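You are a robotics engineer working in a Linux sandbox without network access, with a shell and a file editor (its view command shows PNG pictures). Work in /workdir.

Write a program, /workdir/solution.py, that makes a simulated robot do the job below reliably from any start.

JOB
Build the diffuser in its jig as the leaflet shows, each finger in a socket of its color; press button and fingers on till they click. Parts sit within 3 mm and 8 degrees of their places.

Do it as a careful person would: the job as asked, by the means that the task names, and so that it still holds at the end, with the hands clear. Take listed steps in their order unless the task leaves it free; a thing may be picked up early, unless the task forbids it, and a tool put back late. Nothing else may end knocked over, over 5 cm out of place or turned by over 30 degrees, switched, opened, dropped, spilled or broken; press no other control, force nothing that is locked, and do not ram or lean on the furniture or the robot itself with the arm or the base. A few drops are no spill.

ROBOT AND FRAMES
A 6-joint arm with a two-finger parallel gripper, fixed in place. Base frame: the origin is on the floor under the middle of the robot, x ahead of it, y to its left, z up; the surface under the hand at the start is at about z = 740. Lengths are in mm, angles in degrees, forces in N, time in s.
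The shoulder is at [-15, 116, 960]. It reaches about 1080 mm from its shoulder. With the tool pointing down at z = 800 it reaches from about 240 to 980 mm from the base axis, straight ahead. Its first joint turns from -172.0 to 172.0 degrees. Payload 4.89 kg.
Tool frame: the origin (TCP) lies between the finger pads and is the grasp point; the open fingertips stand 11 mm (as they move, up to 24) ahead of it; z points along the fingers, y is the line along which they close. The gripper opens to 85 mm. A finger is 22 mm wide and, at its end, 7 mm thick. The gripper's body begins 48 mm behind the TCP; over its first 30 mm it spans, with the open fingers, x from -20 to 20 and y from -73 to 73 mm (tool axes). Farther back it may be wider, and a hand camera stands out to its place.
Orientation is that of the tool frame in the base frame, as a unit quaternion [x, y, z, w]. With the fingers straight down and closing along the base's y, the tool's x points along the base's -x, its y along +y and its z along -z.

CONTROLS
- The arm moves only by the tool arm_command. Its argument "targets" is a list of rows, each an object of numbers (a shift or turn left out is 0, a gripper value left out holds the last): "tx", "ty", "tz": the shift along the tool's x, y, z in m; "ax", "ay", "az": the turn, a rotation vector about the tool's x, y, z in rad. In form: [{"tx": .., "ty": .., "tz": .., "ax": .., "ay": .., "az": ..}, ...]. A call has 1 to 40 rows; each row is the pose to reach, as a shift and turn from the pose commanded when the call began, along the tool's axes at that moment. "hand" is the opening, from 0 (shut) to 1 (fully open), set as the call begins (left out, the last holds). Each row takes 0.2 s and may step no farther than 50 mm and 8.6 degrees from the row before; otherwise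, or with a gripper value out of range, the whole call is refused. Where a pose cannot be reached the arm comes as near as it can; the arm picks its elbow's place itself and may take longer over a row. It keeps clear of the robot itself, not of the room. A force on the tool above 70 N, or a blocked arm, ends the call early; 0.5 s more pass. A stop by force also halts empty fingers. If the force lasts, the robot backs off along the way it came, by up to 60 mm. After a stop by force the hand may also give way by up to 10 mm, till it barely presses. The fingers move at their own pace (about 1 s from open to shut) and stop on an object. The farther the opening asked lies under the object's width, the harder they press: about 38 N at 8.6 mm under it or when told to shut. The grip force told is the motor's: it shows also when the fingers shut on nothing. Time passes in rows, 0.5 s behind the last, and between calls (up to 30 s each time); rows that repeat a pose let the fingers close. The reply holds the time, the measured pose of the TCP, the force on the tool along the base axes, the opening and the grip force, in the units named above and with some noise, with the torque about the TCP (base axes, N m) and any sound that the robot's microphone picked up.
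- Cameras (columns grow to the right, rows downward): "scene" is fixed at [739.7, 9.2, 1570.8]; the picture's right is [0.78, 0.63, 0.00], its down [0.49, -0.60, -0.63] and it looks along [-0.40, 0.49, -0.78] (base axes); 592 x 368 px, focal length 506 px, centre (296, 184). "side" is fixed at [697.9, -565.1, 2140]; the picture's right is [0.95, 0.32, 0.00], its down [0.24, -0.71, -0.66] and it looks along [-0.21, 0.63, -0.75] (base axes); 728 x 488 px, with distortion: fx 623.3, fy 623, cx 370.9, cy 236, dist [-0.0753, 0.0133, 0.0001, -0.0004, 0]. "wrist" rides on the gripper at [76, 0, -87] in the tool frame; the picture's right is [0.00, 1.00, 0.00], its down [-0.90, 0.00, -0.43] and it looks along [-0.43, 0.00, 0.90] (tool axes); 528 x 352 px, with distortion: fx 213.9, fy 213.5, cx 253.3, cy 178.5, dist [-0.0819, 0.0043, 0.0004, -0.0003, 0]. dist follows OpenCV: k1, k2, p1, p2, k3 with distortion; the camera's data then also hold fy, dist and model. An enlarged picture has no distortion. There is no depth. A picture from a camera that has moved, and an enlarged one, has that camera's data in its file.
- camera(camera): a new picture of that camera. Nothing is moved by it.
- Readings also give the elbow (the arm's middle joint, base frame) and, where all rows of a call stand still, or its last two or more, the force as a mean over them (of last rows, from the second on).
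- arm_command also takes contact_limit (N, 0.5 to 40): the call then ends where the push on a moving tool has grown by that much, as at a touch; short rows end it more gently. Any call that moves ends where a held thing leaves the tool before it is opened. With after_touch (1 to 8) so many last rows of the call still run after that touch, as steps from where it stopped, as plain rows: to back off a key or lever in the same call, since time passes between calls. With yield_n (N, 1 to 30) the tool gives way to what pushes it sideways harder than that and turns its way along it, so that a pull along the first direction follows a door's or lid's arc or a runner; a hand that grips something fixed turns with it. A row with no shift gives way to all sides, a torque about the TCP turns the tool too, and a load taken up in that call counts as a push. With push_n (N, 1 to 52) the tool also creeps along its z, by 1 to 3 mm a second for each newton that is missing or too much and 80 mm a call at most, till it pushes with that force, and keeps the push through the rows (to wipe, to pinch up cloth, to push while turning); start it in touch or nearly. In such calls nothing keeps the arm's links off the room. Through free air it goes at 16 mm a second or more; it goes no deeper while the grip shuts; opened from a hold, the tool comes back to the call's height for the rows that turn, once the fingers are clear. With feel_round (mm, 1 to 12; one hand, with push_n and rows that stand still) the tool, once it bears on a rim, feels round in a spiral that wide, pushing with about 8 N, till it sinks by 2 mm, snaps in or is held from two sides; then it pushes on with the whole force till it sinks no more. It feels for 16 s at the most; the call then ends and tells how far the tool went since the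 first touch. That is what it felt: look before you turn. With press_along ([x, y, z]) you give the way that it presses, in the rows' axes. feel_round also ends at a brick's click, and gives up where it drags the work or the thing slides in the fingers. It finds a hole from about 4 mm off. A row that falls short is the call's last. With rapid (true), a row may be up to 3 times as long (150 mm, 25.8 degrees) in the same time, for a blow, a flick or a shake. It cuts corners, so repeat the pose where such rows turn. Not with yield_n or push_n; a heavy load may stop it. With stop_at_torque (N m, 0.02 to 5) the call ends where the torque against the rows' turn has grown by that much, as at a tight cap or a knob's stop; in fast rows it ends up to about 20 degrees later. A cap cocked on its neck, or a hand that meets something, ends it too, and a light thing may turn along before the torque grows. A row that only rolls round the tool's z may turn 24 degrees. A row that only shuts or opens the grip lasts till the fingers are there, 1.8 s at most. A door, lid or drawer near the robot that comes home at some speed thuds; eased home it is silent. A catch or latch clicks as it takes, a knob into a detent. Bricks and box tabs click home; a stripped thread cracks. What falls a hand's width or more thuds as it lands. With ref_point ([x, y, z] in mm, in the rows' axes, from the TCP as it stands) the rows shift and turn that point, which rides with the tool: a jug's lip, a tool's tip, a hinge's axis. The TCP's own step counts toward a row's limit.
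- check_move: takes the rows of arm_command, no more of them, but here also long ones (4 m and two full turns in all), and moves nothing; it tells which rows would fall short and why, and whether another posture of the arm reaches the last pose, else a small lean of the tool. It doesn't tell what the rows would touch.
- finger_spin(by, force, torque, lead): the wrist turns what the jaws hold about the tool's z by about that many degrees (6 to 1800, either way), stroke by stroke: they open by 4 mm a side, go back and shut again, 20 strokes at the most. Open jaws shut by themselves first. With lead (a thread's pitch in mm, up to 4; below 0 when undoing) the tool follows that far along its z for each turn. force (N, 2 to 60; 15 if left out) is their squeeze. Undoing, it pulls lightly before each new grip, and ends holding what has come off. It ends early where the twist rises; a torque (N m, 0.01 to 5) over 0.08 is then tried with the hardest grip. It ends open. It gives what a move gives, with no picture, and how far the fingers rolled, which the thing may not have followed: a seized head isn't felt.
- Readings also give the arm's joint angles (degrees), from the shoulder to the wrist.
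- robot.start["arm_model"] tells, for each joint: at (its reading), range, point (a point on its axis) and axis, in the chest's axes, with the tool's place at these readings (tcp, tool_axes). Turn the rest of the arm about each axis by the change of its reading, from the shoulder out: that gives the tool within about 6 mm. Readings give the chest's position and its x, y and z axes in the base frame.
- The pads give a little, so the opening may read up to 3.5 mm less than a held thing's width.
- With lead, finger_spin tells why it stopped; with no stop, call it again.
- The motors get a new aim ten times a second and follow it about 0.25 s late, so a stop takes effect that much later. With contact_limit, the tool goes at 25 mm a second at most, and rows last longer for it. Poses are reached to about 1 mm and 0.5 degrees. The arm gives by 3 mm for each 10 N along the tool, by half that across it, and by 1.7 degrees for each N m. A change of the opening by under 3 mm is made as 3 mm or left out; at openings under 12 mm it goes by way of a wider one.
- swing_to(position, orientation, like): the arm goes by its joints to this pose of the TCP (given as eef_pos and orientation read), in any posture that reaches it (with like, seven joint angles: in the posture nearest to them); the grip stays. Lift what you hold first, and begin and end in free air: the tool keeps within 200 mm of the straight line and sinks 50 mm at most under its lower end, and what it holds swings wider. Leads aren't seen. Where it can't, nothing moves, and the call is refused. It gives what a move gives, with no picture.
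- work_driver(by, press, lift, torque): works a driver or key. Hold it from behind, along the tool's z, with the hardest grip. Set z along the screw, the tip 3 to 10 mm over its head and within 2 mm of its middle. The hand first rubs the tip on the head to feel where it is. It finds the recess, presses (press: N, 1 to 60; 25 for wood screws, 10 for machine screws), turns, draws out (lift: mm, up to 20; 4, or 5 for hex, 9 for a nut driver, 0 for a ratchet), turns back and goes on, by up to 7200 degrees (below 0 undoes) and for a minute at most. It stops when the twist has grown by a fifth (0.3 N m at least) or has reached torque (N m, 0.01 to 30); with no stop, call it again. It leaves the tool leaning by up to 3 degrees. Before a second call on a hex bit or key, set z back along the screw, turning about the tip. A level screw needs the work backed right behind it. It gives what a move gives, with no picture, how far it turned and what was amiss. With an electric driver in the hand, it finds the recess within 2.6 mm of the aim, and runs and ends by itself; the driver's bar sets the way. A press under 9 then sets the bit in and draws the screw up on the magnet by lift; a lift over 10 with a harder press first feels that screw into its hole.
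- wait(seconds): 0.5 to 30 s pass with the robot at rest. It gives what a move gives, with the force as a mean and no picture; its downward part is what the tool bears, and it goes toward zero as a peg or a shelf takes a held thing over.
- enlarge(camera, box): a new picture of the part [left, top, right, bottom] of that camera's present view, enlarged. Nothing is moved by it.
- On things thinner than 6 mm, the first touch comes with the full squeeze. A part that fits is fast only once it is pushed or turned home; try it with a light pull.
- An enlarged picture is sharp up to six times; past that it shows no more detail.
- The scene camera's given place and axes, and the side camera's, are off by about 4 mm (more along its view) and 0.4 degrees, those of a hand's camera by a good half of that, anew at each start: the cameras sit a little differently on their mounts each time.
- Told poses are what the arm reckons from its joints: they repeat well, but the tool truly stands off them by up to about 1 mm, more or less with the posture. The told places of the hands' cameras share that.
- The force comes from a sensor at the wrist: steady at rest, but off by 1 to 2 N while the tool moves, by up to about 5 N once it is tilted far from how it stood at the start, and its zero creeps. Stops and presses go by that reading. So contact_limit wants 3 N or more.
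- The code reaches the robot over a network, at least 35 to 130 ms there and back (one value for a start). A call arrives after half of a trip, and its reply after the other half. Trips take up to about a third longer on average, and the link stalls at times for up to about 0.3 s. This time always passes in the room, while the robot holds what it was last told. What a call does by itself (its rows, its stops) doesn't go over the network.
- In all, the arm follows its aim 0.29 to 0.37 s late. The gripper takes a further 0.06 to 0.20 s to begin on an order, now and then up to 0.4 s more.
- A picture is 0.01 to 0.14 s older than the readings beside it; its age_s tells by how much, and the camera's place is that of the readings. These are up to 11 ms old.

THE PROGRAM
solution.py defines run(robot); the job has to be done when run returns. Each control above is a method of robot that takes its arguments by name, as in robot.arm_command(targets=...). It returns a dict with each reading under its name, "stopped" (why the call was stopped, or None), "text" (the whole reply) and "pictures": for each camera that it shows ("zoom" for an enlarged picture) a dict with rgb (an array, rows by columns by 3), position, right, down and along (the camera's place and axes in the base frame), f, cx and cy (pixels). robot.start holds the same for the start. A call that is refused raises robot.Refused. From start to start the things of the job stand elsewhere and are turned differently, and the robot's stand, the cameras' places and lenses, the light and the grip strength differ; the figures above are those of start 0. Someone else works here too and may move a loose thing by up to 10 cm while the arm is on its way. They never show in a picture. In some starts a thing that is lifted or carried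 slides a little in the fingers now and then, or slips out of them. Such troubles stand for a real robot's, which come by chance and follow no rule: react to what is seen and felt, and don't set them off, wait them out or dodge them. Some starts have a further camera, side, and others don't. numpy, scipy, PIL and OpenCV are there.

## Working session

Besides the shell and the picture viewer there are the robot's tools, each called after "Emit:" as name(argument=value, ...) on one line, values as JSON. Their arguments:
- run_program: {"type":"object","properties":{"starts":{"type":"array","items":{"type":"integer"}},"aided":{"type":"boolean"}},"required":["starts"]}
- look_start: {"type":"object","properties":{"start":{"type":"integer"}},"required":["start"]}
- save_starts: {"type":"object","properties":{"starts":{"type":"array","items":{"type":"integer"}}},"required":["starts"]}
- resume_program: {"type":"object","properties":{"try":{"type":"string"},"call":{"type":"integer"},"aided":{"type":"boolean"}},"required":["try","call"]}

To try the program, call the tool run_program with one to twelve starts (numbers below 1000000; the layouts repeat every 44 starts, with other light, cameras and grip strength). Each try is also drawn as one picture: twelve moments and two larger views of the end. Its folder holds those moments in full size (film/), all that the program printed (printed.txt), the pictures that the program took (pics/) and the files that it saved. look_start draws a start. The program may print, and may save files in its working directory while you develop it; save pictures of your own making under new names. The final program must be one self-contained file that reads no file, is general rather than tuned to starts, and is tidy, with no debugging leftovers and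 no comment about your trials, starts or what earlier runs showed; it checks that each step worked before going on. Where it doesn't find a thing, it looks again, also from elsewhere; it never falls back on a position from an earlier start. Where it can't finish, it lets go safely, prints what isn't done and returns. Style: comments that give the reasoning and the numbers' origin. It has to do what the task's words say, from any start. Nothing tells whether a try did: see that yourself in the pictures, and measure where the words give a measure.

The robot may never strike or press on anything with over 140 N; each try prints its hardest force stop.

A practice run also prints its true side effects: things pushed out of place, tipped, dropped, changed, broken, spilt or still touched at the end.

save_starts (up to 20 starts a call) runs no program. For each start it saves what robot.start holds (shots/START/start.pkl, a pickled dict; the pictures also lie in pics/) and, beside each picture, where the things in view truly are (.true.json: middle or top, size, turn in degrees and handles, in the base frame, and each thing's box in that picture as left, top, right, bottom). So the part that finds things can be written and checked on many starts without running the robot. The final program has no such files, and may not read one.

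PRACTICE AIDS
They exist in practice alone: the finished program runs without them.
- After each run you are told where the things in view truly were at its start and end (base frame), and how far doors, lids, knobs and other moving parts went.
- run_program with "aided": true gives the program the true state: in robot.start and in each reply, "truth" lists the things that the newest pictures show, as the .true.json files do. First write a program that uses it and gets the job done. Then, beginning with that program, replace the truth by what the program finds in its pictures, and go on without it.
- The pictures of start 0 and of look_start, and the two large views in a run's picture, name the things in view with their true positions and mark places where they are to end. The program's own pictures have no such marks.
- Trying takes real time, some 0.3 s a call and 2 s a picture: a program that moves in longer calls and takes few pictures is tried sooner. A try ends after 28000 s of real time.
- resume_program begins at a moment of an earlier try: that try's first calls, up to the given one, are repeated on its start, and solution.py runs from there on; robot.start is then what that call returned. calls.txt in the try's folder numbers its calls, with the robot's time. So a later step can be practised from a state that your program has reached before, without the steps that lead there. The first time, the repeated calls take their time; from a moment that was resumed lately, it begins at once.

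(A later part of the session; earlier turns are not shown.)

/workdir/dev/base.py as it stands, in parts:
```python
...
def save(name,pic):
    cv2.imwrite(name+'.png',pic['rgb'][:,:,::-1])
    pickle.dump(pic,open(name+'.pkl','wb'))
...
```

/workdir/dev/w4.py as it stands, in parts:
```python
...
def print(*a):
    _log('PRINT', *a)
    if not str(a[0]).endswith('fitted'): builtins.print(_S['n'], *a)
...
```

```bash
cd /workdir; cat lg; grep -n "click" runs/036_start42/calls.txt | head; sed -n 1,200p runs/036_start42/calls.txt | cut -c1-150 | tail -120
```

```text
81 125.0 s arm_command
82 125.0 s enlarge
83 126.8 s arm_command
84 129.4 s arm_command
85 130.7 s arm_command
86 132.0 s arm_command
87 133.2 s arm_command
88 134.5 s arm_command
89 135.8 s arm_command
90 137.0 s arm_command
91 138.9 s arm_command
92 140.9 s arm_command
93 142.3 s arm_command
94 143.6 s arm_command
95 146.1 s arm_command
96 147.5 s arm_command
97 150.8 s arm_command
98 152.3 s arm_command
99 154.1 s arm_command
100 154.1 s enlarge
101 155.8 s arm_command
102 155.8 s enlarge
103 158.6 s arm_command
104 158.6 s enlarge
105 161.2 s arm_command
106 161.3 s enlarge
107 161.6 s enlarge
108 167.7 s arm_command
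109 167.8 s enlarge
110 171.3 s arm_command
111 171.4 s enlarge
112 174.4 s arm_command
113 174.4 s enlarge
114 177.7 s arm_command
115 177.7 s enlarge
116 180.8 s arm_command
117 180.9 s enlarge
118 184.5 s arm_command
119 184.6 s enlarge
120 187.5 s arm_command
121 187.5 s enlarge
122 190.4 s arm_command
123 190.5 s enlarge
124 193.2 s arm_command
125 193.2 s enlarge
126 196.8 s arm_command
127 196.9 s enlarge
128 199.9 s arm_command
129 200.0 s enlarge
130 203.1 s arm_command
131 203.2 s enlarge
132 206.6 s arm_command
133 206.7 s enlarge
134 210.9 s arm_command
135 211.0 s enlarge
136 217.2 s arm_command
137 217.3 s enlarge
138 221.6 s arm_command
139 221.7 s enlarge
140 224.0 s arm_command
141 224.1 s enlarge
142 227.8 s arm_command
143 227.9 s enlarge
144 230.2 s arm_command
145 230.3 s enlarge
146 232.5 s arm_command
147 232.6 s enlarge
148 234.9 s arm_command
149 235.0 s enlarge
150 235.3 s enlarge
151 237.3 s arm_command
152 237.4 s enlarge
153 241.0 s arm_command
154 241.1 s enlarge
155 244.1 s arm_command
156 244.2 s enlarge
157 247.4 s arm_command
158 247.5 s enlarge
159 250.5 s arm_command
160 250.6 s enlarge
161 254.2 s arm_command
162 254.2 s enlarge
163 257.0 s arm_command
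164 257.1 s enlarge
165 259.9 s arm_command
166 260.0 s enlarge
167 262.5 s arm_command
168 262.6 s enlarge
169 266.1 s arm_command
170 266.2 s enlarge
171 269.2 s arm_command
172 269.3 s enlarge
173 272.3 s arm_command
174 272.4 s enlarge
175 275.7 s arm_command
176 275.8 s enlarge
177 280.0 s arm_command
178 280.1 s enlarge
179 286.3 s arm_command
180 286.4 s enlarge
181 290.5 s arm_command
182 290.6 s enlarge
183 293.0 s arm_command
184 293.0 s enlarge
185 296.8 s arm_command
186 296.8 s enlarge
187 299.1 s arm_command
188 299.2 s enlarge
189 299.7 s enlarge
190 301.8 s arm_command
191 301.9 s enlarge
192 305.5 s arm_command
193 305.5 s enlarge
194 308.5 s arm_command
195 308.7 s enlarge
196 311.9 s arm_command
197 312.0 s enlarge
198 315.0 s arm_command
199 315.1 s enlarge
200 318.6 s arm_commandcat: lg: No such file or directory
```

View /workdir/runs/036_start42/film.png

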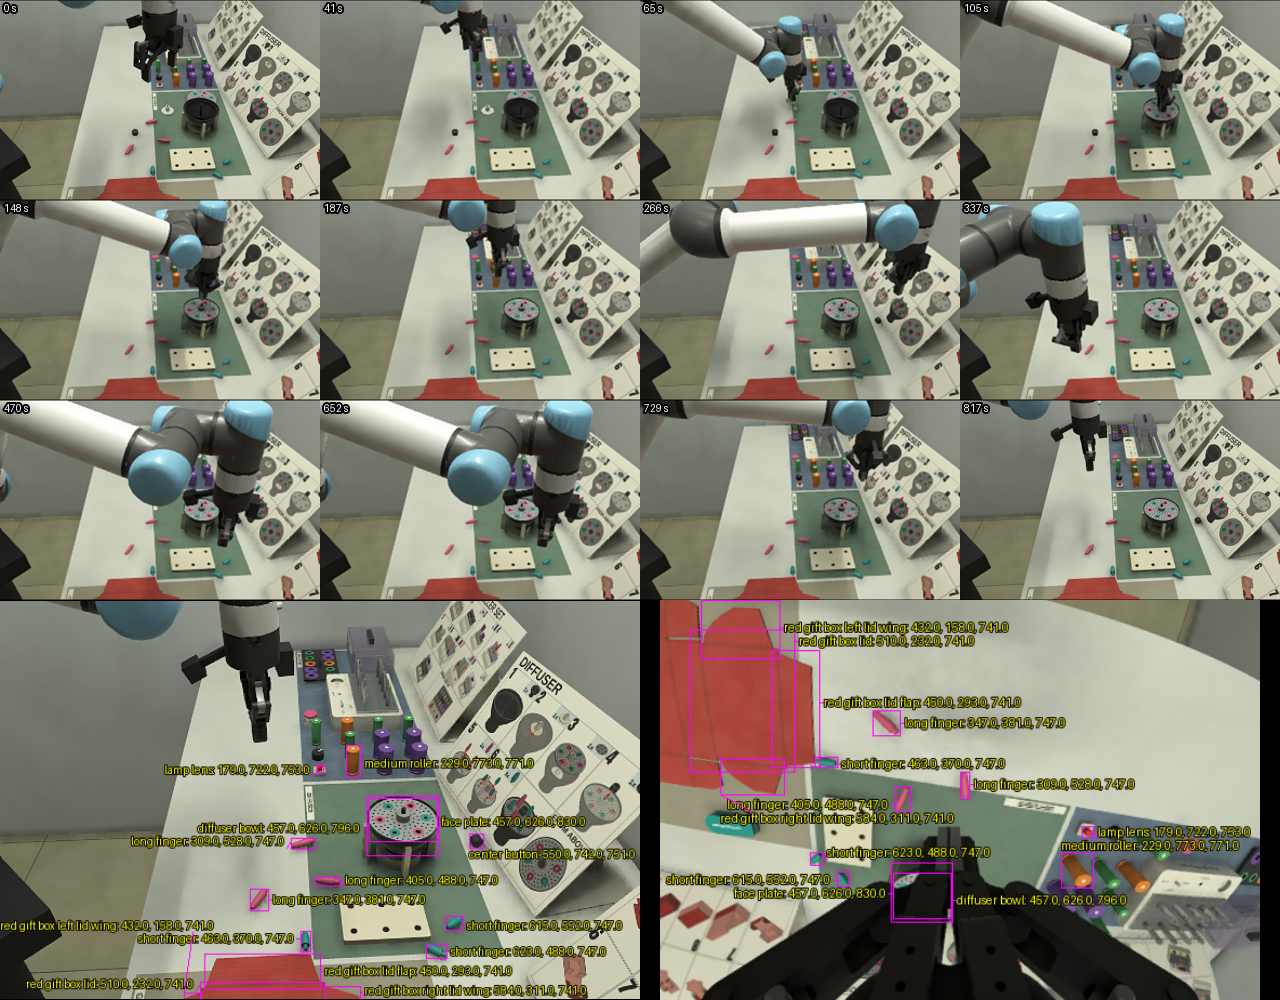

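```bash
cd /workdir; sed -n 60,100p runs/036_start42/calls.txt | tr '\n' ';'; echo; ls runs/036_start42/pics | head -120 | tr '\n' ' '; ls runs/036_start42/film; ls dev; cat dev/lg
```

```text
60 89.2 s enlarge;61 91.1 s arm_command;62 92.4 s arm_command;63 94.0 s arm_command;64 97.3 s arm_command;65 97.5 s enlarge;66 99.2 s arm_command;67 104.5 s arm_command;68 105.6 s arm_command;69 107.5 s arm_command;70 109.2 s arm_command;71 109.3 s enlarge;72 112.0 s arm_command;73 112.0 s enlarge;74 112.4 s enlarge;75 113.9 s arm_command;76 116.3 s arm_command;77 116.4 s enlarge;78 118.3 s arm_command;79 119.8 s arm_command;80 121.5 s arm_command;81 125.0 s arm_command;82 125.0 s enlarge;83 126.8 s arm_command;84 129.4 s arm_command;85 130.7 s arm_command;86 132.0 s arm_command;87 133.2 s arm_command;88 134.5 s arm_command;89 135.8 s arm_command;90 137.0 s arm_command;91 138.9 s arm_command;92 140.9 s arm_command;93 142.3 s arm_command;94 143.6 s arm_command;95 146.1 s arm_command;96 147.5 s arm_command;97 150.8 s arm_command;98 152.3 s arm_command;99 154.1 s arm_command;100 154.1 s enlarge;
000_scene.json 000_scene.png 000_side.json 000_side.png 000_wrist.json 000_wrist.png 002_zoom.json 002_zoom.png 005_zoom.json 005_zoom.png 007_zoom.json 007_zoom.png 009_zoom.json 009_zoom.png 012_zoom.json 012_zoom.png 014_zoom.json 014_zoom.png 017_zoom.json 017_zoom.png 019_zoom.json 019_zoom.png 022_zoom.json 022_zoom.png 024_zoom.json 024_zoom.png 027_zoom.json 027_zoom.png 029_zoom.json 029_zoom.png 032_zoom.json 032_zoom.png 034_zoom.json 034_zoom.png 037_zoom.json 037_zoom.png 039_zoom.json 039_zoom.png 040_zoom.json 040_zoom.png 044_zoom.json 044_zoom.png 046_zoom.json 046_zoom.png 048_zoom.json 048_zoom.png 049_zoom.json 049_zoom.png 052_zoom.json 052_zoom.png 058_zoom.json 058_zoom.png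 067_zoom.json 067_zoom.png 069_zoom.json 069_zoom.png 070_zoom.json 070_zoom.png 074_zoom.json 074_zoom.png 080_zoom.json 080_zoom.png 087_zoom.json 087_zoom.png 090_zoom.json 090_zoom.png 091_zoom.json 091_zoom.png 094_zoom.json 094_zoom.png 101_zoom.json 101_zoom.png 122_zoom.json 122_zoom.png 125_zoom.json 125_zoom.png 127_zoom.json 127_zoom.png 129_zoom.json 129_zoom.png 130_zoom.json 130_zoom.png 133_zoom.json 133_zoom.png 135_zoom.json 135_zoom.png 137_zoom.json 137_zoom.png 140_zoom.json 140_zoom.png 142_zoom.json 142_zoom.png 144_zoom.json 144_zoom.png 147_zoom.json 147_zoom.png 149_zoom.json 149_zoom.png 151_zoom.json 151_zoom.png 153_zoom.json 153_zoom.png 156_zoom.json 156_zoom.png 158_zoom.json 158_zoom.png 160_zoom.json 160_zoom.png 163_zoom.json 163_zoom.png 165_zoom.json 165_zoom.png 167_zoom.json 167_zoom.png 170_zoom.json 170_zoom.png 172_zoom.json 172_zoom.png 174_zoom.json 174_zoom.png 00_0s.png
01_41s.png
02_65s.png
03_105s.png
04_148s.png
05_187s.png
06_266s.png
07_337s.png
08_470s.png
09_652s.png
10_729s.png
11_817s.png
al.pkl
base.py
chk.py
dbg.py
drop.py
drops.py
e1.py
e2.py
e3.py
ed.py
final_a.py
final_b.py
fix7.npy
g1.py
g2.py
g3.py
lg
load.py
load2.py
m.png
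m1.png
m2.png
mk.sh
mont.py
res.py
src
src_v1
src_v2
stats.py
t.py
t1.py
t10.py
t11.py
t12.py
t13.py
t14.py
t15.py
t16.py
t17.py
t18.py
t19.py
t2.py
t20.py
t21.py
t22.py
t23.py
t24.py
t25.py
t26.py
t3.py
t4.py
t5.py
t6.py
t7.py
t7b.py
t8.py
t9.py
tile.py
vis.py
w2.py
w3.py
w4.py
wrap.py
x1.py
x2.py
#!/bin/sh
awk -F'[][]' -v a=$2 -v b=$3 '{split($2,x," "); if (x[1]>=a && x[1]<=b) print}' /workdir/runs/$1/log.txt | grep -v centred | sed 's/  */ /g' | cut -c1-${4:-190}
```

```bash
cd /workdir; cat dev/src/70_*.py
```

```text
# ------------------------------------------------ moving, looking, handling

# How far a held part's pose may have changed, along and about its own axes. The pads fix y.
# It slides downward between them, which in a hand that swings may be along x as well.
HELD_UPRIGHT, HELD_LEANING = (0.5, 0.3, 4, 0.3, 3, 0.1), (2.5, 0.3, 3, 0.3, 4, 0.1)
HELD_PLATE = (1.5, 1.5, 3, 4, 4, 4)
TOUCH = 5.0         # N; the moving force reading is off by up to 2
# Places in the station's frame from which the bench is searched: all round the jig; then
# in between and farther out, under the bowl between the jig's legs, and on the bowl.
SURVEY = [(0, 115, 0), (150, 50, 0), (150, -190, 0), (-110, -190, 0), (-130, 50, 0)]
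NOOKS = [(0, -300, 0), (0, -110, 0), (-170, -60, 0), (-80, 120, 0), (80, 120, 0), (280, -40, 0), (280, -280, 0),
         (50, -50, 0), (50, 50, 0), (-50, 50, 0), (-50, -50, 0), (0, 0, FACE_HOME)]


class Worker:
    """The basic skills. Each raises Setback where it did not work."""

    def __init__(self, robot):
        self.robot = robot
        self.arm = Arm(robot)
        self.eyes = Eyes(robot, self.arm)
        self.bench = self.planner = None
        self.held = None        # the part in the hand, in tool coordinates
        self.grip = None        # how it was taken
        self.lost_at = None     # where to look first for a part that went astray

    # -- moving

    def travel(self, goal):
        if goal is None:
            raise Setback("no pose with enough room")
        corners = self.planner.route(self.arm.pose, goal, self.arm.opening, self.held)
        if corners is None:
            raise Setback("no clear way there")
        poses, last = [], self.arm.pose
        for corner in corners:
            if norm(corner.p - last.p) + abs(corner.yaw - last.yaw) + abs(corner.tilt - last.tilt) > 0.5:
                # The arm lags by 0.3 s, so it waits at each corner rather than cut it.
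                poses += last.line_to(corner, 35 if self.held else 45) + [corner] * 2
                last = corner
        arrived = self.arm.send(poses + [goal])
        self.check_grip()
        if not arrived:
            raise Setback("the arm did not get where it was sent")

    def check_grip(self):
        if self.held and self.arm.width < self.arm.opening - 4:
            lost, self.held = self.held.carried_by(self.arm.tool), None
            self.lost_at = level(lost.p, self.bench.floor_at(lost.p))
            self.arm.set_hand(self.arm.opening)     # until it opens, the robot stops every move
            self.arm.slide(self.arm.pose.p + HOVER * UP)
            raise Setback(f"the {NAMES[lost.kind]} slipped out of the hand")

    # -- looking

    def find_station(self):
        """Finds the rack in the first pictures, or else by a look round from above."""
        views = [View(self.robot.start["pictures"][name], white=self.eyes.white)
                 for name in ("wrist", "scene", "side") if name in self.robot.start["pictures"]]
        for view in itertools.chain(views, self.look_round()):
            rack = spot_rack(view, NOMINAL_TABLE, self.arm.linkage.base)
            if rack and self.calibrate(rack):
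                return
        raise GiveUp("the station was not found")

    def look_round(self):
        base = self.arm.linkage.base
        first = bearing(self.arm.p - base)
        self.arm.slide(level(self.arm.p, NOMINAL_TABLE + 340), 45)
        for turned in (0, 25, 50, 25, 0, -25, -50):
            point = level(base + 560 * heading(first + turned), NOMINAL_TABLE + 340)
            goal = Pose(point, self.arm.linkage.homeward(point))
            self.arm.send(self.arm.pose.line_to(goal) + [goal] * 2)
            yield self.eyes.whole()

    def calibrate(self, rack):
        """Looks at the rack from three sides, near and far, and aslant for the depth."""
        self.bench = Bench(rack)
        self.planner = Planner(self.arm.linkage, self.bench)
        home, sightings = self.arm.linkage.homeward(rack.p), []
        for turned, tilt, distance in ((0, 0, 300), (90, 0, 300), (90, 0, 185), (90, -25, 220),
                                       (0, -30, 220), (0, 0, 190), (-90, 0, 185), (-90, 0, 300)):
            pose = self.planner.gaze(rack.p + RACK_TOP * UP, distance, home + turned, tilt)
            if not self.planner.route(self.arm.pose, pose, self.arm.opening):
                continue
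            self.travel(pose)
            view = self.eyes.patch(rack.p + RACK_TOP * UP, 80 if sightings else 125)
            if not sightings:
                rack = spot_rack(view, rack.p[2], self.arm.linkage.base)
                if rack is None:
                    return False
                self.eyes.balance(view, rack)
            sightings.append((view, self.eyes.sight_holes(view, rack)))
        if sum(len(sighted) >= 3 for _, sighted in sightings) < 5:
            return False
        rack, miss = self.eyes.calibrate(sightings, rack)
        self.bench = self.planner.bench = Bench(rack)
        return miss < 0.6

    def look_at(self, target, distance, radius, yaw=None, other_eye=None):
        yaw = self.arm.pose.yaw if yaw is None else yaw
        self.travel(self.planner.lookout(target, distance, radius, self.arm.opening, yaw, self.held, other_eye))

    def find_leaflet(self):
        behind = self.bench.station.place(np.array([0.0, LEAFLET_FOOT, 0.0]))
        self.look_at(behind, 340, 20, self.arm.linkage.homeward(behind))
        self.bench.find_leaflet(self.eyes.patch(self.bench.station.place(np.array([0.0, 185.0, 0.0])), 165))

    def look_into_bowl(self, yaw=None):
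        """Brings what is known of the jig up to date. Gives the picture."""
        bench, kind = self.bench, self.bench.next_kind()
        self.look_at(bench.bowl.p + RIM_TOP * UP, 190, 50, yaw)
        view = self.eyes.close_up(Thing("plate", bench.bowl.p + RIM_TOP * UP, np.eye(3)))
        bench.update_jig(view)
        if kind in ON_POST and not bench.known(kind):
            bench.add(bench.spot_on_post(view, kind))
        return view

    def scan(self, centre, radius):
        """Brings the list of loose parts up to date round a point."""
        self.bench.update(self.eyes.patch(centre, radius), centre, 1.3 * radius)

    def survey(self, place):
        """A wide look round a place. One that cannot be got at is left to the looks beside it."""
        with contextlib.suppress(Setback):
            if self.bench.on_jig(place):
                self.look_into_bowl()
            else:
                self.look_at(place, 340, 20, self.arm.linkage.homeward(place))
                self.scan(place, 210)

    def search(self, kind):
        """Looks from place to place till all parts of a kind are accounted for."""
        bench, near, self.lost_at = self.bench, self.lost_at, None
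        places = list(bench.station.place(np.array(SURVEY + NOOKS)))
        if near is not None:
            places = sorted([near] + places, key=lambda place: norm((place - near)[:2]))
        for place in places:
            self.survey(place)
            if len(bench.known(kind)) >= bench.missing(kind):
                return
        if not bench.known(kind):
            raise Setback(f"no {NAMES[kind]} was found")

    def locate(self, kind, effort=lambda part: 0):
        """A fresh, exact pose of a loose part; someone may have moved it since it was last seen."""
        bench = self.bench
        for _ in range(6):
            if self.lost_at is not None or not bench.known(kind):
                self.search(kind)
            target = min(bench.known(kind), key=effort).middle
            if bench.on_jig(target):
                self.look_into_bowl()
            else:
                self.look_at(level(target, bench.table), 250, 50 if kind == "plate" else 24)
                self.scan(level(target, bench.table), 130)
            part = min(bench.known(kind), key=lambda part: norm(part.middle - target), default=None)
            exact = part and norm((part.middle - target)[:2]) < 25 and self.measure(part)
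            if exact:
                return exact
        raise Setback(f"no {NAMES[kind]} was recognised from close by")

    def measure(self, part):
        """The exact pose of a loose part that is before the camera, or None if it is no such part."""
        bench, view = self.bench, self.eyes.close_up(part, 12)
        guesses = [part] if part.upright else [part, end_for_end(part)]
        exact = max((track([view], guess, resting_freedom(guess)) for guess in guesses), key=lambda fit: fit.match)
        enough = 0.6
        if part.kind in FINGERS and (exact.match < 0.85 or not bench.rests_plainly(exact)):
            exact = self.study(part, view, exact)
            enough = 0.3 if bench.socket_under(exact) else 0.5      # its own socket's ring takes half its outline
        bench.loose.remove(part)
        if exact.match < enough:
            bench.mirages.append(part)
            return None
        bench.loose.append(exact)
        return exact

    def study(self, rough, view, plain):
        """A finger's pose from two sides, for one that may lean on something; plain is the one view's answer."""
        self.look_at(rough.middle, 200, 15, other_eye=view.p)
        others = [solid_points(part) for part in self.bench.known(rough.kind) if part is not rough]
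        views = [picture.without(others + self.bench.colours_on_jig([rough.kind]), 1.5)
                 for picture in (view, self.eyes.close_up(rough, 20))]
        plain = track(views, plain, resting_freedom(plain))
        free = [track(views, guess, FREE) for guess in [plain] + fingers_from_silhouettes(views, rough)]
        # A freer fit always matches a little better.
        return max([plain] + free, key=lambda fit: fit.match + 0.1 * (fit is plain))

    def has_moved(self, part):
        """A last look before a grip. Where the jig hides the part, the touch has to tell."""
        if self.bench.hidden_share(self.arm.tool.place(CAMERA_AT), solid_points(part)) > 0.4:
            return False
        there = track([self.eyes.close_up(part)], part, resting_freedom(part), (2.0, 1.0, 0.8))
        # Seen aslant, a finger with one end on a sheet of card seems up to 4 mm off.
        return there.match < 0.35 or norm(there.middle - part.middle) > 4.5

    def see_in_hand(self):
        """Measures how the part sits in the fingers now."""
        tool = self.arm.tool
        expected = self.held.carried_by(tool)
        view = self.eyes.close_up(expected)
        swung = abs(self.arm.pose.tilt - self.grip.pose.tilt) > 20
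        freedom = HELD_PLATE if expected.kind == "plate" else HELD_LEANING if swung else HELD_UPRIGHT
        near, far = (track([view], expected, freedom, spans) for spans in ((1.5, 0.8, 0.6), (6, 3, 1.5, 0.8, 0.6)))
        seen = far if far.match > near.match + 0.1 else near
        # A small change is as likely the picture's error as a real one.
        if seen.match > 0.5 and (norm(seen.p - expected.p) > 1.0 or angle_between(seen.axis, expected.axis) > 3):
            self.held = seen.seen_from(tool)

    # -- handling

    def take(self, part):
        """True if the part is now in the hand and fit to go on; False if more room had to be made first."""
        first = self.planner.first_to_move(part)
        target = part if first is part else self.locate(first.kind, lambda other: norm(other.middle - first.middle))
        grip = self.planner.choose_grip(target)
        if grip is None:
            self.planner.tried.clear()
            raise Setback(f"there is no room to take the {NAMES[target.kind]}")
        self.planner.tried.append(grip.pose)
        self.arm.set_hand(grip.opening)
        self.travel(grip.hover)
        if grip.stroke is not None:
            self.roll(grip)
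        else:
            self.pick(target, grip)
            if grip.shifting or target is not part:
                self.set_aside()
        return self.held is not None

    def roll(self, touch):
        """Bears on a lying finger and draws the hand across it. 1.5 mm past the touch is about 5 N more."""
        arm = self.arm
        if arm.feel(touch.pose.p - 4 * UP, TOUCH, 2) and arm.p[2] < touch.pose.p[2] + 3:
            arm.slide(arm.pose.p - 1.5 * UP)
            arm.slide(arm.pose.p + touch.stroke, 3)
        arm.slide(level(arm.pose.p, touch.hover.p[2]), 4)

    def pick(self, part, grip):
        arm = self.arm
        if self.has_moved(part):
            raise Setback(f"the {NAMES[part.kind]} is no longer where it was")
        # The pads may come down on a sheet of card beside the part; they still reach under its middle then.
        if arm.feel(grip.pose.p, TOUCH) and arm.p[2] > grip.pose.p[2] + 3.5:
            arm.slide(grip.hover.p)
            raise Setback(f"the hand touched something on its way to the {NAMES[part.kind]}")
        arm.centre_on(grip.pose.p)
        arm.set_hand(0)
        if not any(-4 < arm.width - width < 2.5 for width in grip.widths):      # on nothing, or wedged askew
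            arm.set_hand(grip.opening)
            arm.slide(grip.hover.p)
            raise Setback(f"the fingers did not close on the {NAMES[part.kind]}")
        self.bench.loose.remove(part)
        self.planner.tried.clear()
        self.held, self.grip = between_pads(part.seen_from(arm.tool), arm.width), grip
        arm.slide(grip.hover.p, 8)
        self.check_grip()

    def let_go(self, rise):
        """Opens just enough to come free, and draws straight up."""
        self.held = None
        self.arm.set_hand(self.arm.opening + RELEASE)
        self.arm.slide(self.arm.pose.p + rise * UP)

    def set_aside(self):
        """Puts the held part down in the open, as it lay; a finger so that it can be upended."""
        planner, table, tilt = self.planner, self.bench.table, self.grip.pose.tilt
        as_taken = self.held.carried_by(self.grip.pose.at(np.zeros(3)))
        height = max(-solid_points(as_taken)[:, 2].min(), tip_drop(14, tilt))
        lies = as_taken.kind in FINGERS and not as_taken.upright

        def laid(pose):
            part = self.held.carried_by(pose)
            return lying_finger(part.kind, part.p, bearing(part.axis), table) if lies else part

        def margin(pose, needed):
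            room = planner.working_margin(pose, self.arm.opening + RELEASE, needed)
            if not lies or room < needed:
                return room
            # It may roll a little, so the next grip is given 6 mm to spare.
            return min(room, planner.working_margin(planner.upending_grips(laid(pose))[0].pose, 25, needed + 6) - 6)

        poses = (planner.pose(level(spot, table + height), self.arm.pose.yaw + turned, tilt)
                 for spot in planner.free_spots(self.held) for turned in sorted(range(-180, 180, 20), key=abs))
        # With its tip toward the robot a finger is easiest to upend.
        pose = planner.choose((pose for pose in poses if not lies
                               or abs(wrap(bearing(laid(pose).axis) - self.arm.linkage.homeward(pose.p))) < 50), margin)
        if pose is None:
            raise GiveUp("there is no free place on the bench")
        self.travel(pose.shifted(22 * UP))
        self.arm.feel(pose.p - 6 * UP, TOUCH - 1, 3)
        self.check_grip()
        self.bench.loose.append(laid(pose))
        self.let_go(45)
```

```bash
cd /workdir; cat dev/mont.py; cat dev/tile.py; python3 - <<'E'
from PIL import Image
fs=['090','091','094','101','122','125','127','129','130']
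ims=[Image.open(f'/workdir/runs/036_start42/pics/{f}_zoom.png').convert('RGB') for f in fs]
print([i.size for i in ims])
W=Image.new('RGB',(1500,1500))
for k,i in enumerate(ims):
    i.thumbnail((500,500)); W.paste(i,((k%3)*500,(k//3)*500))
W.save('/workdir/dev/m.png')
E
```

```text
import pickle,sys,numpy as np,cv2
cam=sys.argv[1]; ids=[int(a) for a in sys.argv[3:]]
ims=[]
for i in ids:
    s=pickle.load(open(f'shots/{i}/start.pkl','rb'))
    if cam not in s['pictures']: continue
    im=s['pictures'][cam]['rgb'][:,:,::-1].copy()
    cv2.putText(im,str(i),(5,25),0,0.8,(0,255,255),2)
    ims.append(im)
while len(ims)%3: ims.append(ims[0]*0)
cv2.imwrite(sys.argv[2],np.vstack([np.hstack(ims[i:i+3]) for i in range(0,len(ims),3)]))
import sys,cv2,numpy as np
out=sys.argv[1]; n=int(sys.argv[2]); ims=[cv2.imread(f) for f in sys.argv[3:]]
H=max(i.shape[0] for i in ims); W=max(i.shape[1] for i in ims)
o=np.zeros((H*((len(ims)+n-1)//n),W*n,3),np.uint8)
for k,(i,f) in enumerate(zip(ims,sys.argv[3:])):
    i=i.copy(); cv2.putText(i,f.split('/')[-1][:-4],(4,16),0,0.5,(0,255,255),1)
    o[k//n*H:k//n*H+i.shape[0],k%n*W:k%n*W+i.shape[1]]=i
cv2.imwrite(out,o)
[(528, 354), (528, 354), (528, 354), (528, 354), (528, 354), (528, 354), (528, 354), (528, 354), (528, 354)]
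```

View /workdir/dev/m.png

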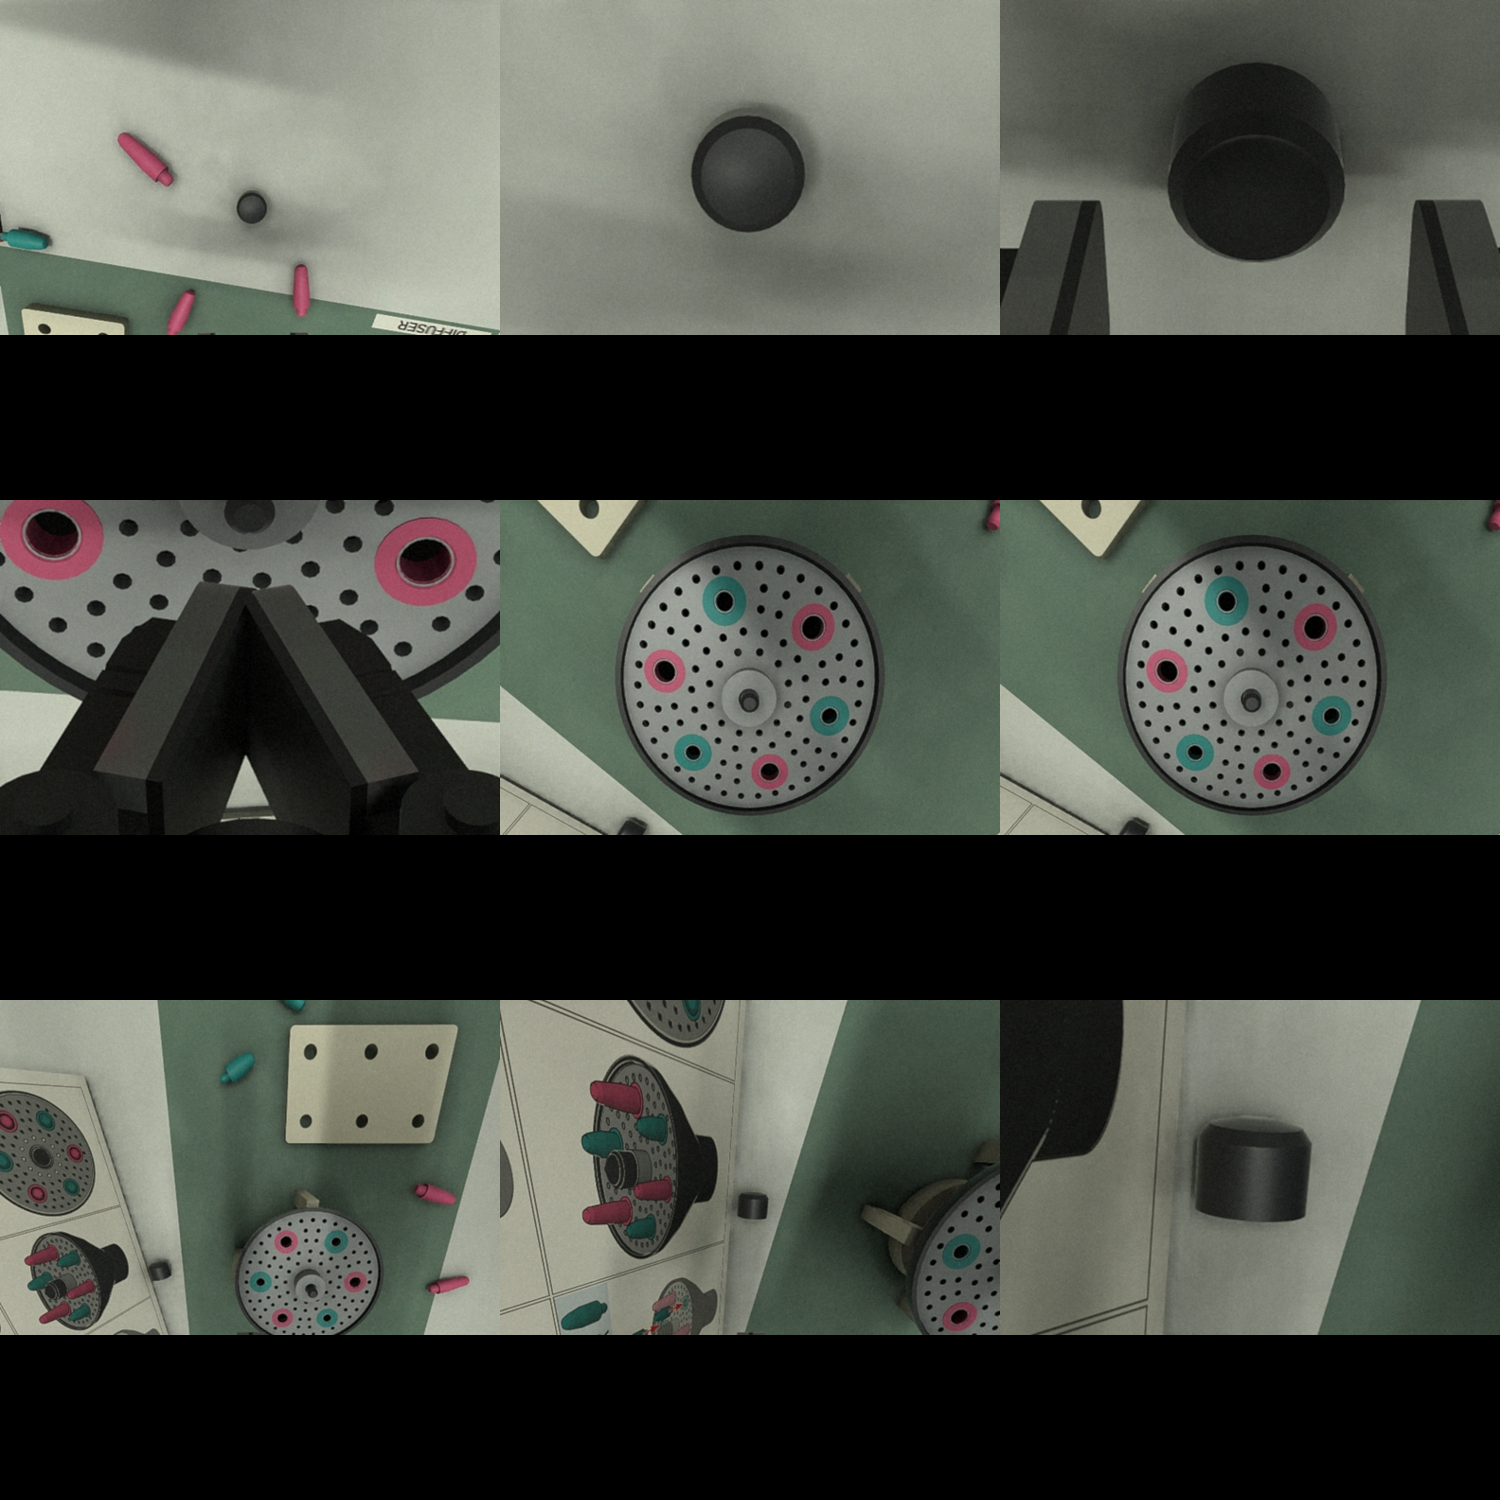

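```bash
cd /workdir; cat dev/src/30_*.py
```

```text
# ------------------------------------------------------------ hand and arm

FULL_OPENING, PAD_HALF = 85.0, 11.0
CAMERA_AT = np.array([75.7, 0.0, -87.0])
TIP_LINE = 0.06     # the fingertips show from 3.5 degrees under the camera's axis on


@dataclass(frozen=True, eq=False)
class Pose:
    """A tool pose with the closing line level.

    yaw is the heading of the camera's side; it is not wrapped, so that a move
    never turns through the last joint's stop. tilt swings the fingers toward
    that heading, which lifts the camera.
    """
    p: np.ndarray
    yaw: float
    tilt: float = 0.0

    @cached_property
    def R(self):
        ahead = heading(self.yaw)
        return np.c_[ahead, np.cross(-UP, ahead), -UP] @ turn([0, self.tilt, 0])

    def shifted(self, shift):
        return Pose(self.p + shift, self.yaw, self.tilt)

    def at(self, point):
        return Pose(np.array(point, float), self.yaw, self.tilt)

    def place(self, points):
        return self.p + points @ self.R.T

    def own(self, points):
        return (points - self.p) @ self.R

    def line_to(self, goal, step=45.0, angle=8.0):
        """Evenly spaced poses up to goal; the defaults stay under a row's 50 mm and 8.6 degrees."""
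        swing = np.hypot(goal.yaw - self.yaw, goal.tilt - self.tilt)
        count = max(1, int(np.ceil(max(norm(goal.p - self.p) / step, swing / angle))))
        return [Pose(self.p + t * (goal.p - self.p), self.yaw + t * (goal.yaw - self.yaw),
                     self.tilt + t * (goal.tilt - self.tilt)) for t in np.arange(1, count + 1) / count]


def tip_lead(opening):
    """How far the fingertips stand ahead of the TCP; they swing on 57.5 mm links (checked by touch)."""
    return np.sqrt(57.5 ** 2 - (opening / 2 - 5.7) ** 2) - 33.4


def tip_drop(opening, tilt):
    """How far the pads' lowest corner lies under the TCP."""
    return tip_lead(opening) * np.cos(np.radians(tilt)) + PAD_HALF * abs(np.sin(np.radians(tilt)))


def box_points(low, high, spacing):
    ticks = [np.linspace(a, b, int(np.ceil((b - a) / spacing)) + 1) for a, b in zip(low, high)]
    return np.stack(np.meshgrid(*ticks), -1).reshape(-1, 3)


@lru_cache(maxsize=None)
def hand_points(opening):
    """Points over the hand's surface in tool coordinates: (the pads' ends, all the rest)."""
    gap, tip = opening / 2, tip_lead(opening)
    pad = box_points([-PAD_HALF, gap, tip - 8], [PAD_HALF, gap + 7, tip], 4)
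    # Sections of a finger as (z, half width, inner y, outer y), from pad to housing.
    sections = np.array([(tip - 8, 11, gap, gap + 14), (tip - 36, 12, gap, gap + 15),
                         (tip - 48, 20, gap, gap + 31), (-68, 20, 10, max(66, gap + 31)),
                         (-92, 20, 10, max(66, gap + 31))])
    links = []
    for z in np.arange(sections[0, 0], sections[-1, 0], -7):
        half, inner, outer = (np.interp(-z, -sections[:, 0], sections[:, k]) for k in (1, 2, 3))
        links += [(x, y, z) for x in (-half, 0, half) for y in (inner, (inner + outer) / 2, outer)]
    mirror = np.array([1, -1, 1])
    housing = lathe([(-64, 22)] + [(z, 39) for z in range(-85, -200, -22)])[::4]
    camera = CAMERA_AT + box_points([-14, -14, -27], [14, 14, 1], 14) @ turn([0, -25.5, 0]).T
    back_box = box_points([-58, -13, -122], [-36, 13, -72], 13)
    return np.r_[pad, pad * mirror], np.r_[links, links * mirror, housing, camera, back_box]


def jaw_points(opening):
    """Points that fill the space between the pads."""
    return box_points([-PAD_HALF, -opening / 2, tip_lead(opening) - 36], [PAD_HALF, opening / 2, tip_lead(opening)], 5)


class Linkage:
    """Closed-form reach of the elbow-up arm, with its lengths taken from the arm model."""

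    def __init__(self, start):
        model = start["arm_model"]
        chest = np.array(start["chest position"], float)
        points, tcp = chest + np.array(model["point"]), chest + np.array(model["tcp"])
        self.base = points[0]
        out, side = heading(model["at"][0]), heading(model["at"][0] + 90)
        flat = [np.array([(p - self.base) @ out, p[2]]) for p in points]
        self.upper, self.fore = norm(flat[3] - flat[1]), norm(flat[4] - flat[3])
        self.offset = (points[6] - self.base) @ side
        self.tool = (tcp - points[5]) @ np.array(model["tool_axes"])[2]
        wrist = tcp - self.tool * np.array(model["tool_axes"])[2]
        self.link = norm(wrist - points[5])

    def homeward(self, point):
        """The yaw with the last joint in mid-range: the camera faces the robot."""
        return bearing(point - self.base) + 172

    def wrist(self, pose):
        """Middles of the three wrist housings, or None if the pose is out of easy reach."""
        x, _, z = pose.R.T
        last = pose.p - self.tool * z
        spoke = (last - self.base)[:2]
        if norm(spoke) < 1.3 * self.offset:
            return None
        swing = bearing(spoke) - np.degrees(np.arcsin(self.offset / norm(spoke)))
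        side = heading(swing + 90)
        link = np.cross(side, z)
        if norm(link) < 0.45:       # within 27 degrees of the wrist's singular pose
            return None
        link /= norm(link)
        middle = last + self.link * link
        span = np.hypot((middle - self.base) @ heading(swing), middle[2] - self.base[2])
        bend = (span ** 2 - self.upper ** 2 - self.fore ** 2) / (2 * self.upper * self.fore)
        roll = np.degrees(np.arctan2(np.cross(link, x) @ z, link @ x))
        # The elbow's range is 2 to 164 degrees and the last joint's +-175; keep inside.
        if not np.cos(np.radians(152)) < bend < np.cos(np.radians(11)) or abs(roll) > 169:
            return None
        return np.array([last, middle, middle - self.offset * side])


class Arm:
    """Sends poses as rows and keeps track of the commanded pose that rows count from."""

    def __init__(self, robot):
        self.robot = robot
        self.reading = robot.start
        self.linkage = Linkage(robot.start)
        self.opening = self.width
        self.clicked = False
        self.pose = Pose(self.p, self.linkage.homeward(self.p))
        self.resume_from_reading()

    @property
    def p(self):
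        return np.array(self.reading["eef_pos"], float)

    @property
    def width(self):
        return float(self.reading["gripper_width"])

    @property
    def force(self):
        return np.array(self.reading["contact_force"], float)

    @property
    def tool(self):
        """The pose as read; it lies up to 1 mm off the commanded one."""
        return Thing("tool", self.p, Rotation.from_quat(self.reading["orientation"]).as_matrix())

    def resume_from_reading(self):
        self.R = self.tool.R
        yaw = self.pose.yaw + wrap(bearing(self.R[:, 1]) + 90 - self.pose.yaw)
        self.pose = Pose(self.p, yaw, float(np.degrees(np.arctan2(self.R[:, 2] @ heading(yaw), -self.R[2, 2]))))

    def rows(self, poses):
        return [dict(zip(("tx", "ty", "tz", "ax", "ay", "az"),
                         map(float, np.r_[(pose.p - self.pose.p) @ self.R / 1000,
                                          Rotation.from_matrix(self.R.T @ pose.R).as_rotvec()])))
                for pose in poses]

    def send(self, poses, **options):
        """Runs the poses; False if the arm was stopped or fell short on the way."""
        for first in range(0, len(poses), 40):
            part = poses[first:first + 40]
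            self.reading = self.robot.arm_command(targets=self.rows(part), **options)
            heard = [line for line in self.reading["text"].splitlines() if line.startswith("heard")]
            self.clicked |= any("snap" in line or "click" in line for line in heard)
            # A load bends the arm off its aim; without one, such a gap means that it fell short.
            short = norm(self.p - part[-1].p) > 8 and norm(self.force) < 6 and first + 40 >= len(poses)
            if self.reading["stopped"] or short or "out of reach" in self.reading["text"]:
                self.stopped_on(part)
                return False
            self.pose, self.R = part[-1], part[-1].R
        return True

    def stopped_on(self, poses):
        """After a touch the commanded pose lies on the rows' line, else it is the measured one."""
        way = poses[-1].p - self.pose.p
        if "lies on" in self.reading["text"] and norm(way) > 0:
            self.pose = self.pose.shifted(way * ((self.p - self.pose.p) @ way) / (way @ way))
        else:
            self.resume_from_reading()

    def set_hand(self, opening):
        """Opens to so many mm, or shuts with 0. The call lasts till the fingers are there."""
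        if opening == 0 or abs(opening - self.width) > 1:
            self.send([self.pose], hand=opening / FULL_OPENING)
        self.opening = self.width

    def slide(self, point, step=12.0):
        """A short straight move that ends at rest."""
        goal = self.pose.at(point)
        return self.send(self.pose.line_to(goal, step) + [goal])

    def feel(self, point, limit, step=5.0):
        """Goes straight toward point; True if it met a push of limit N on the way."""
        return not self.send(self.pose.line_to(self.pose.at(point), step), contact_limit=limit)

    def centre_on(self, point):
        """Takes out the sideways part of the arm's standing error, as far as joint friction lets it."""
        for _ in range(3):
            error = level(point - self.p, 0)
            if norm(error) < 0.55:
                break
            self.slide(self.pose.p + 0.8 * error)
```

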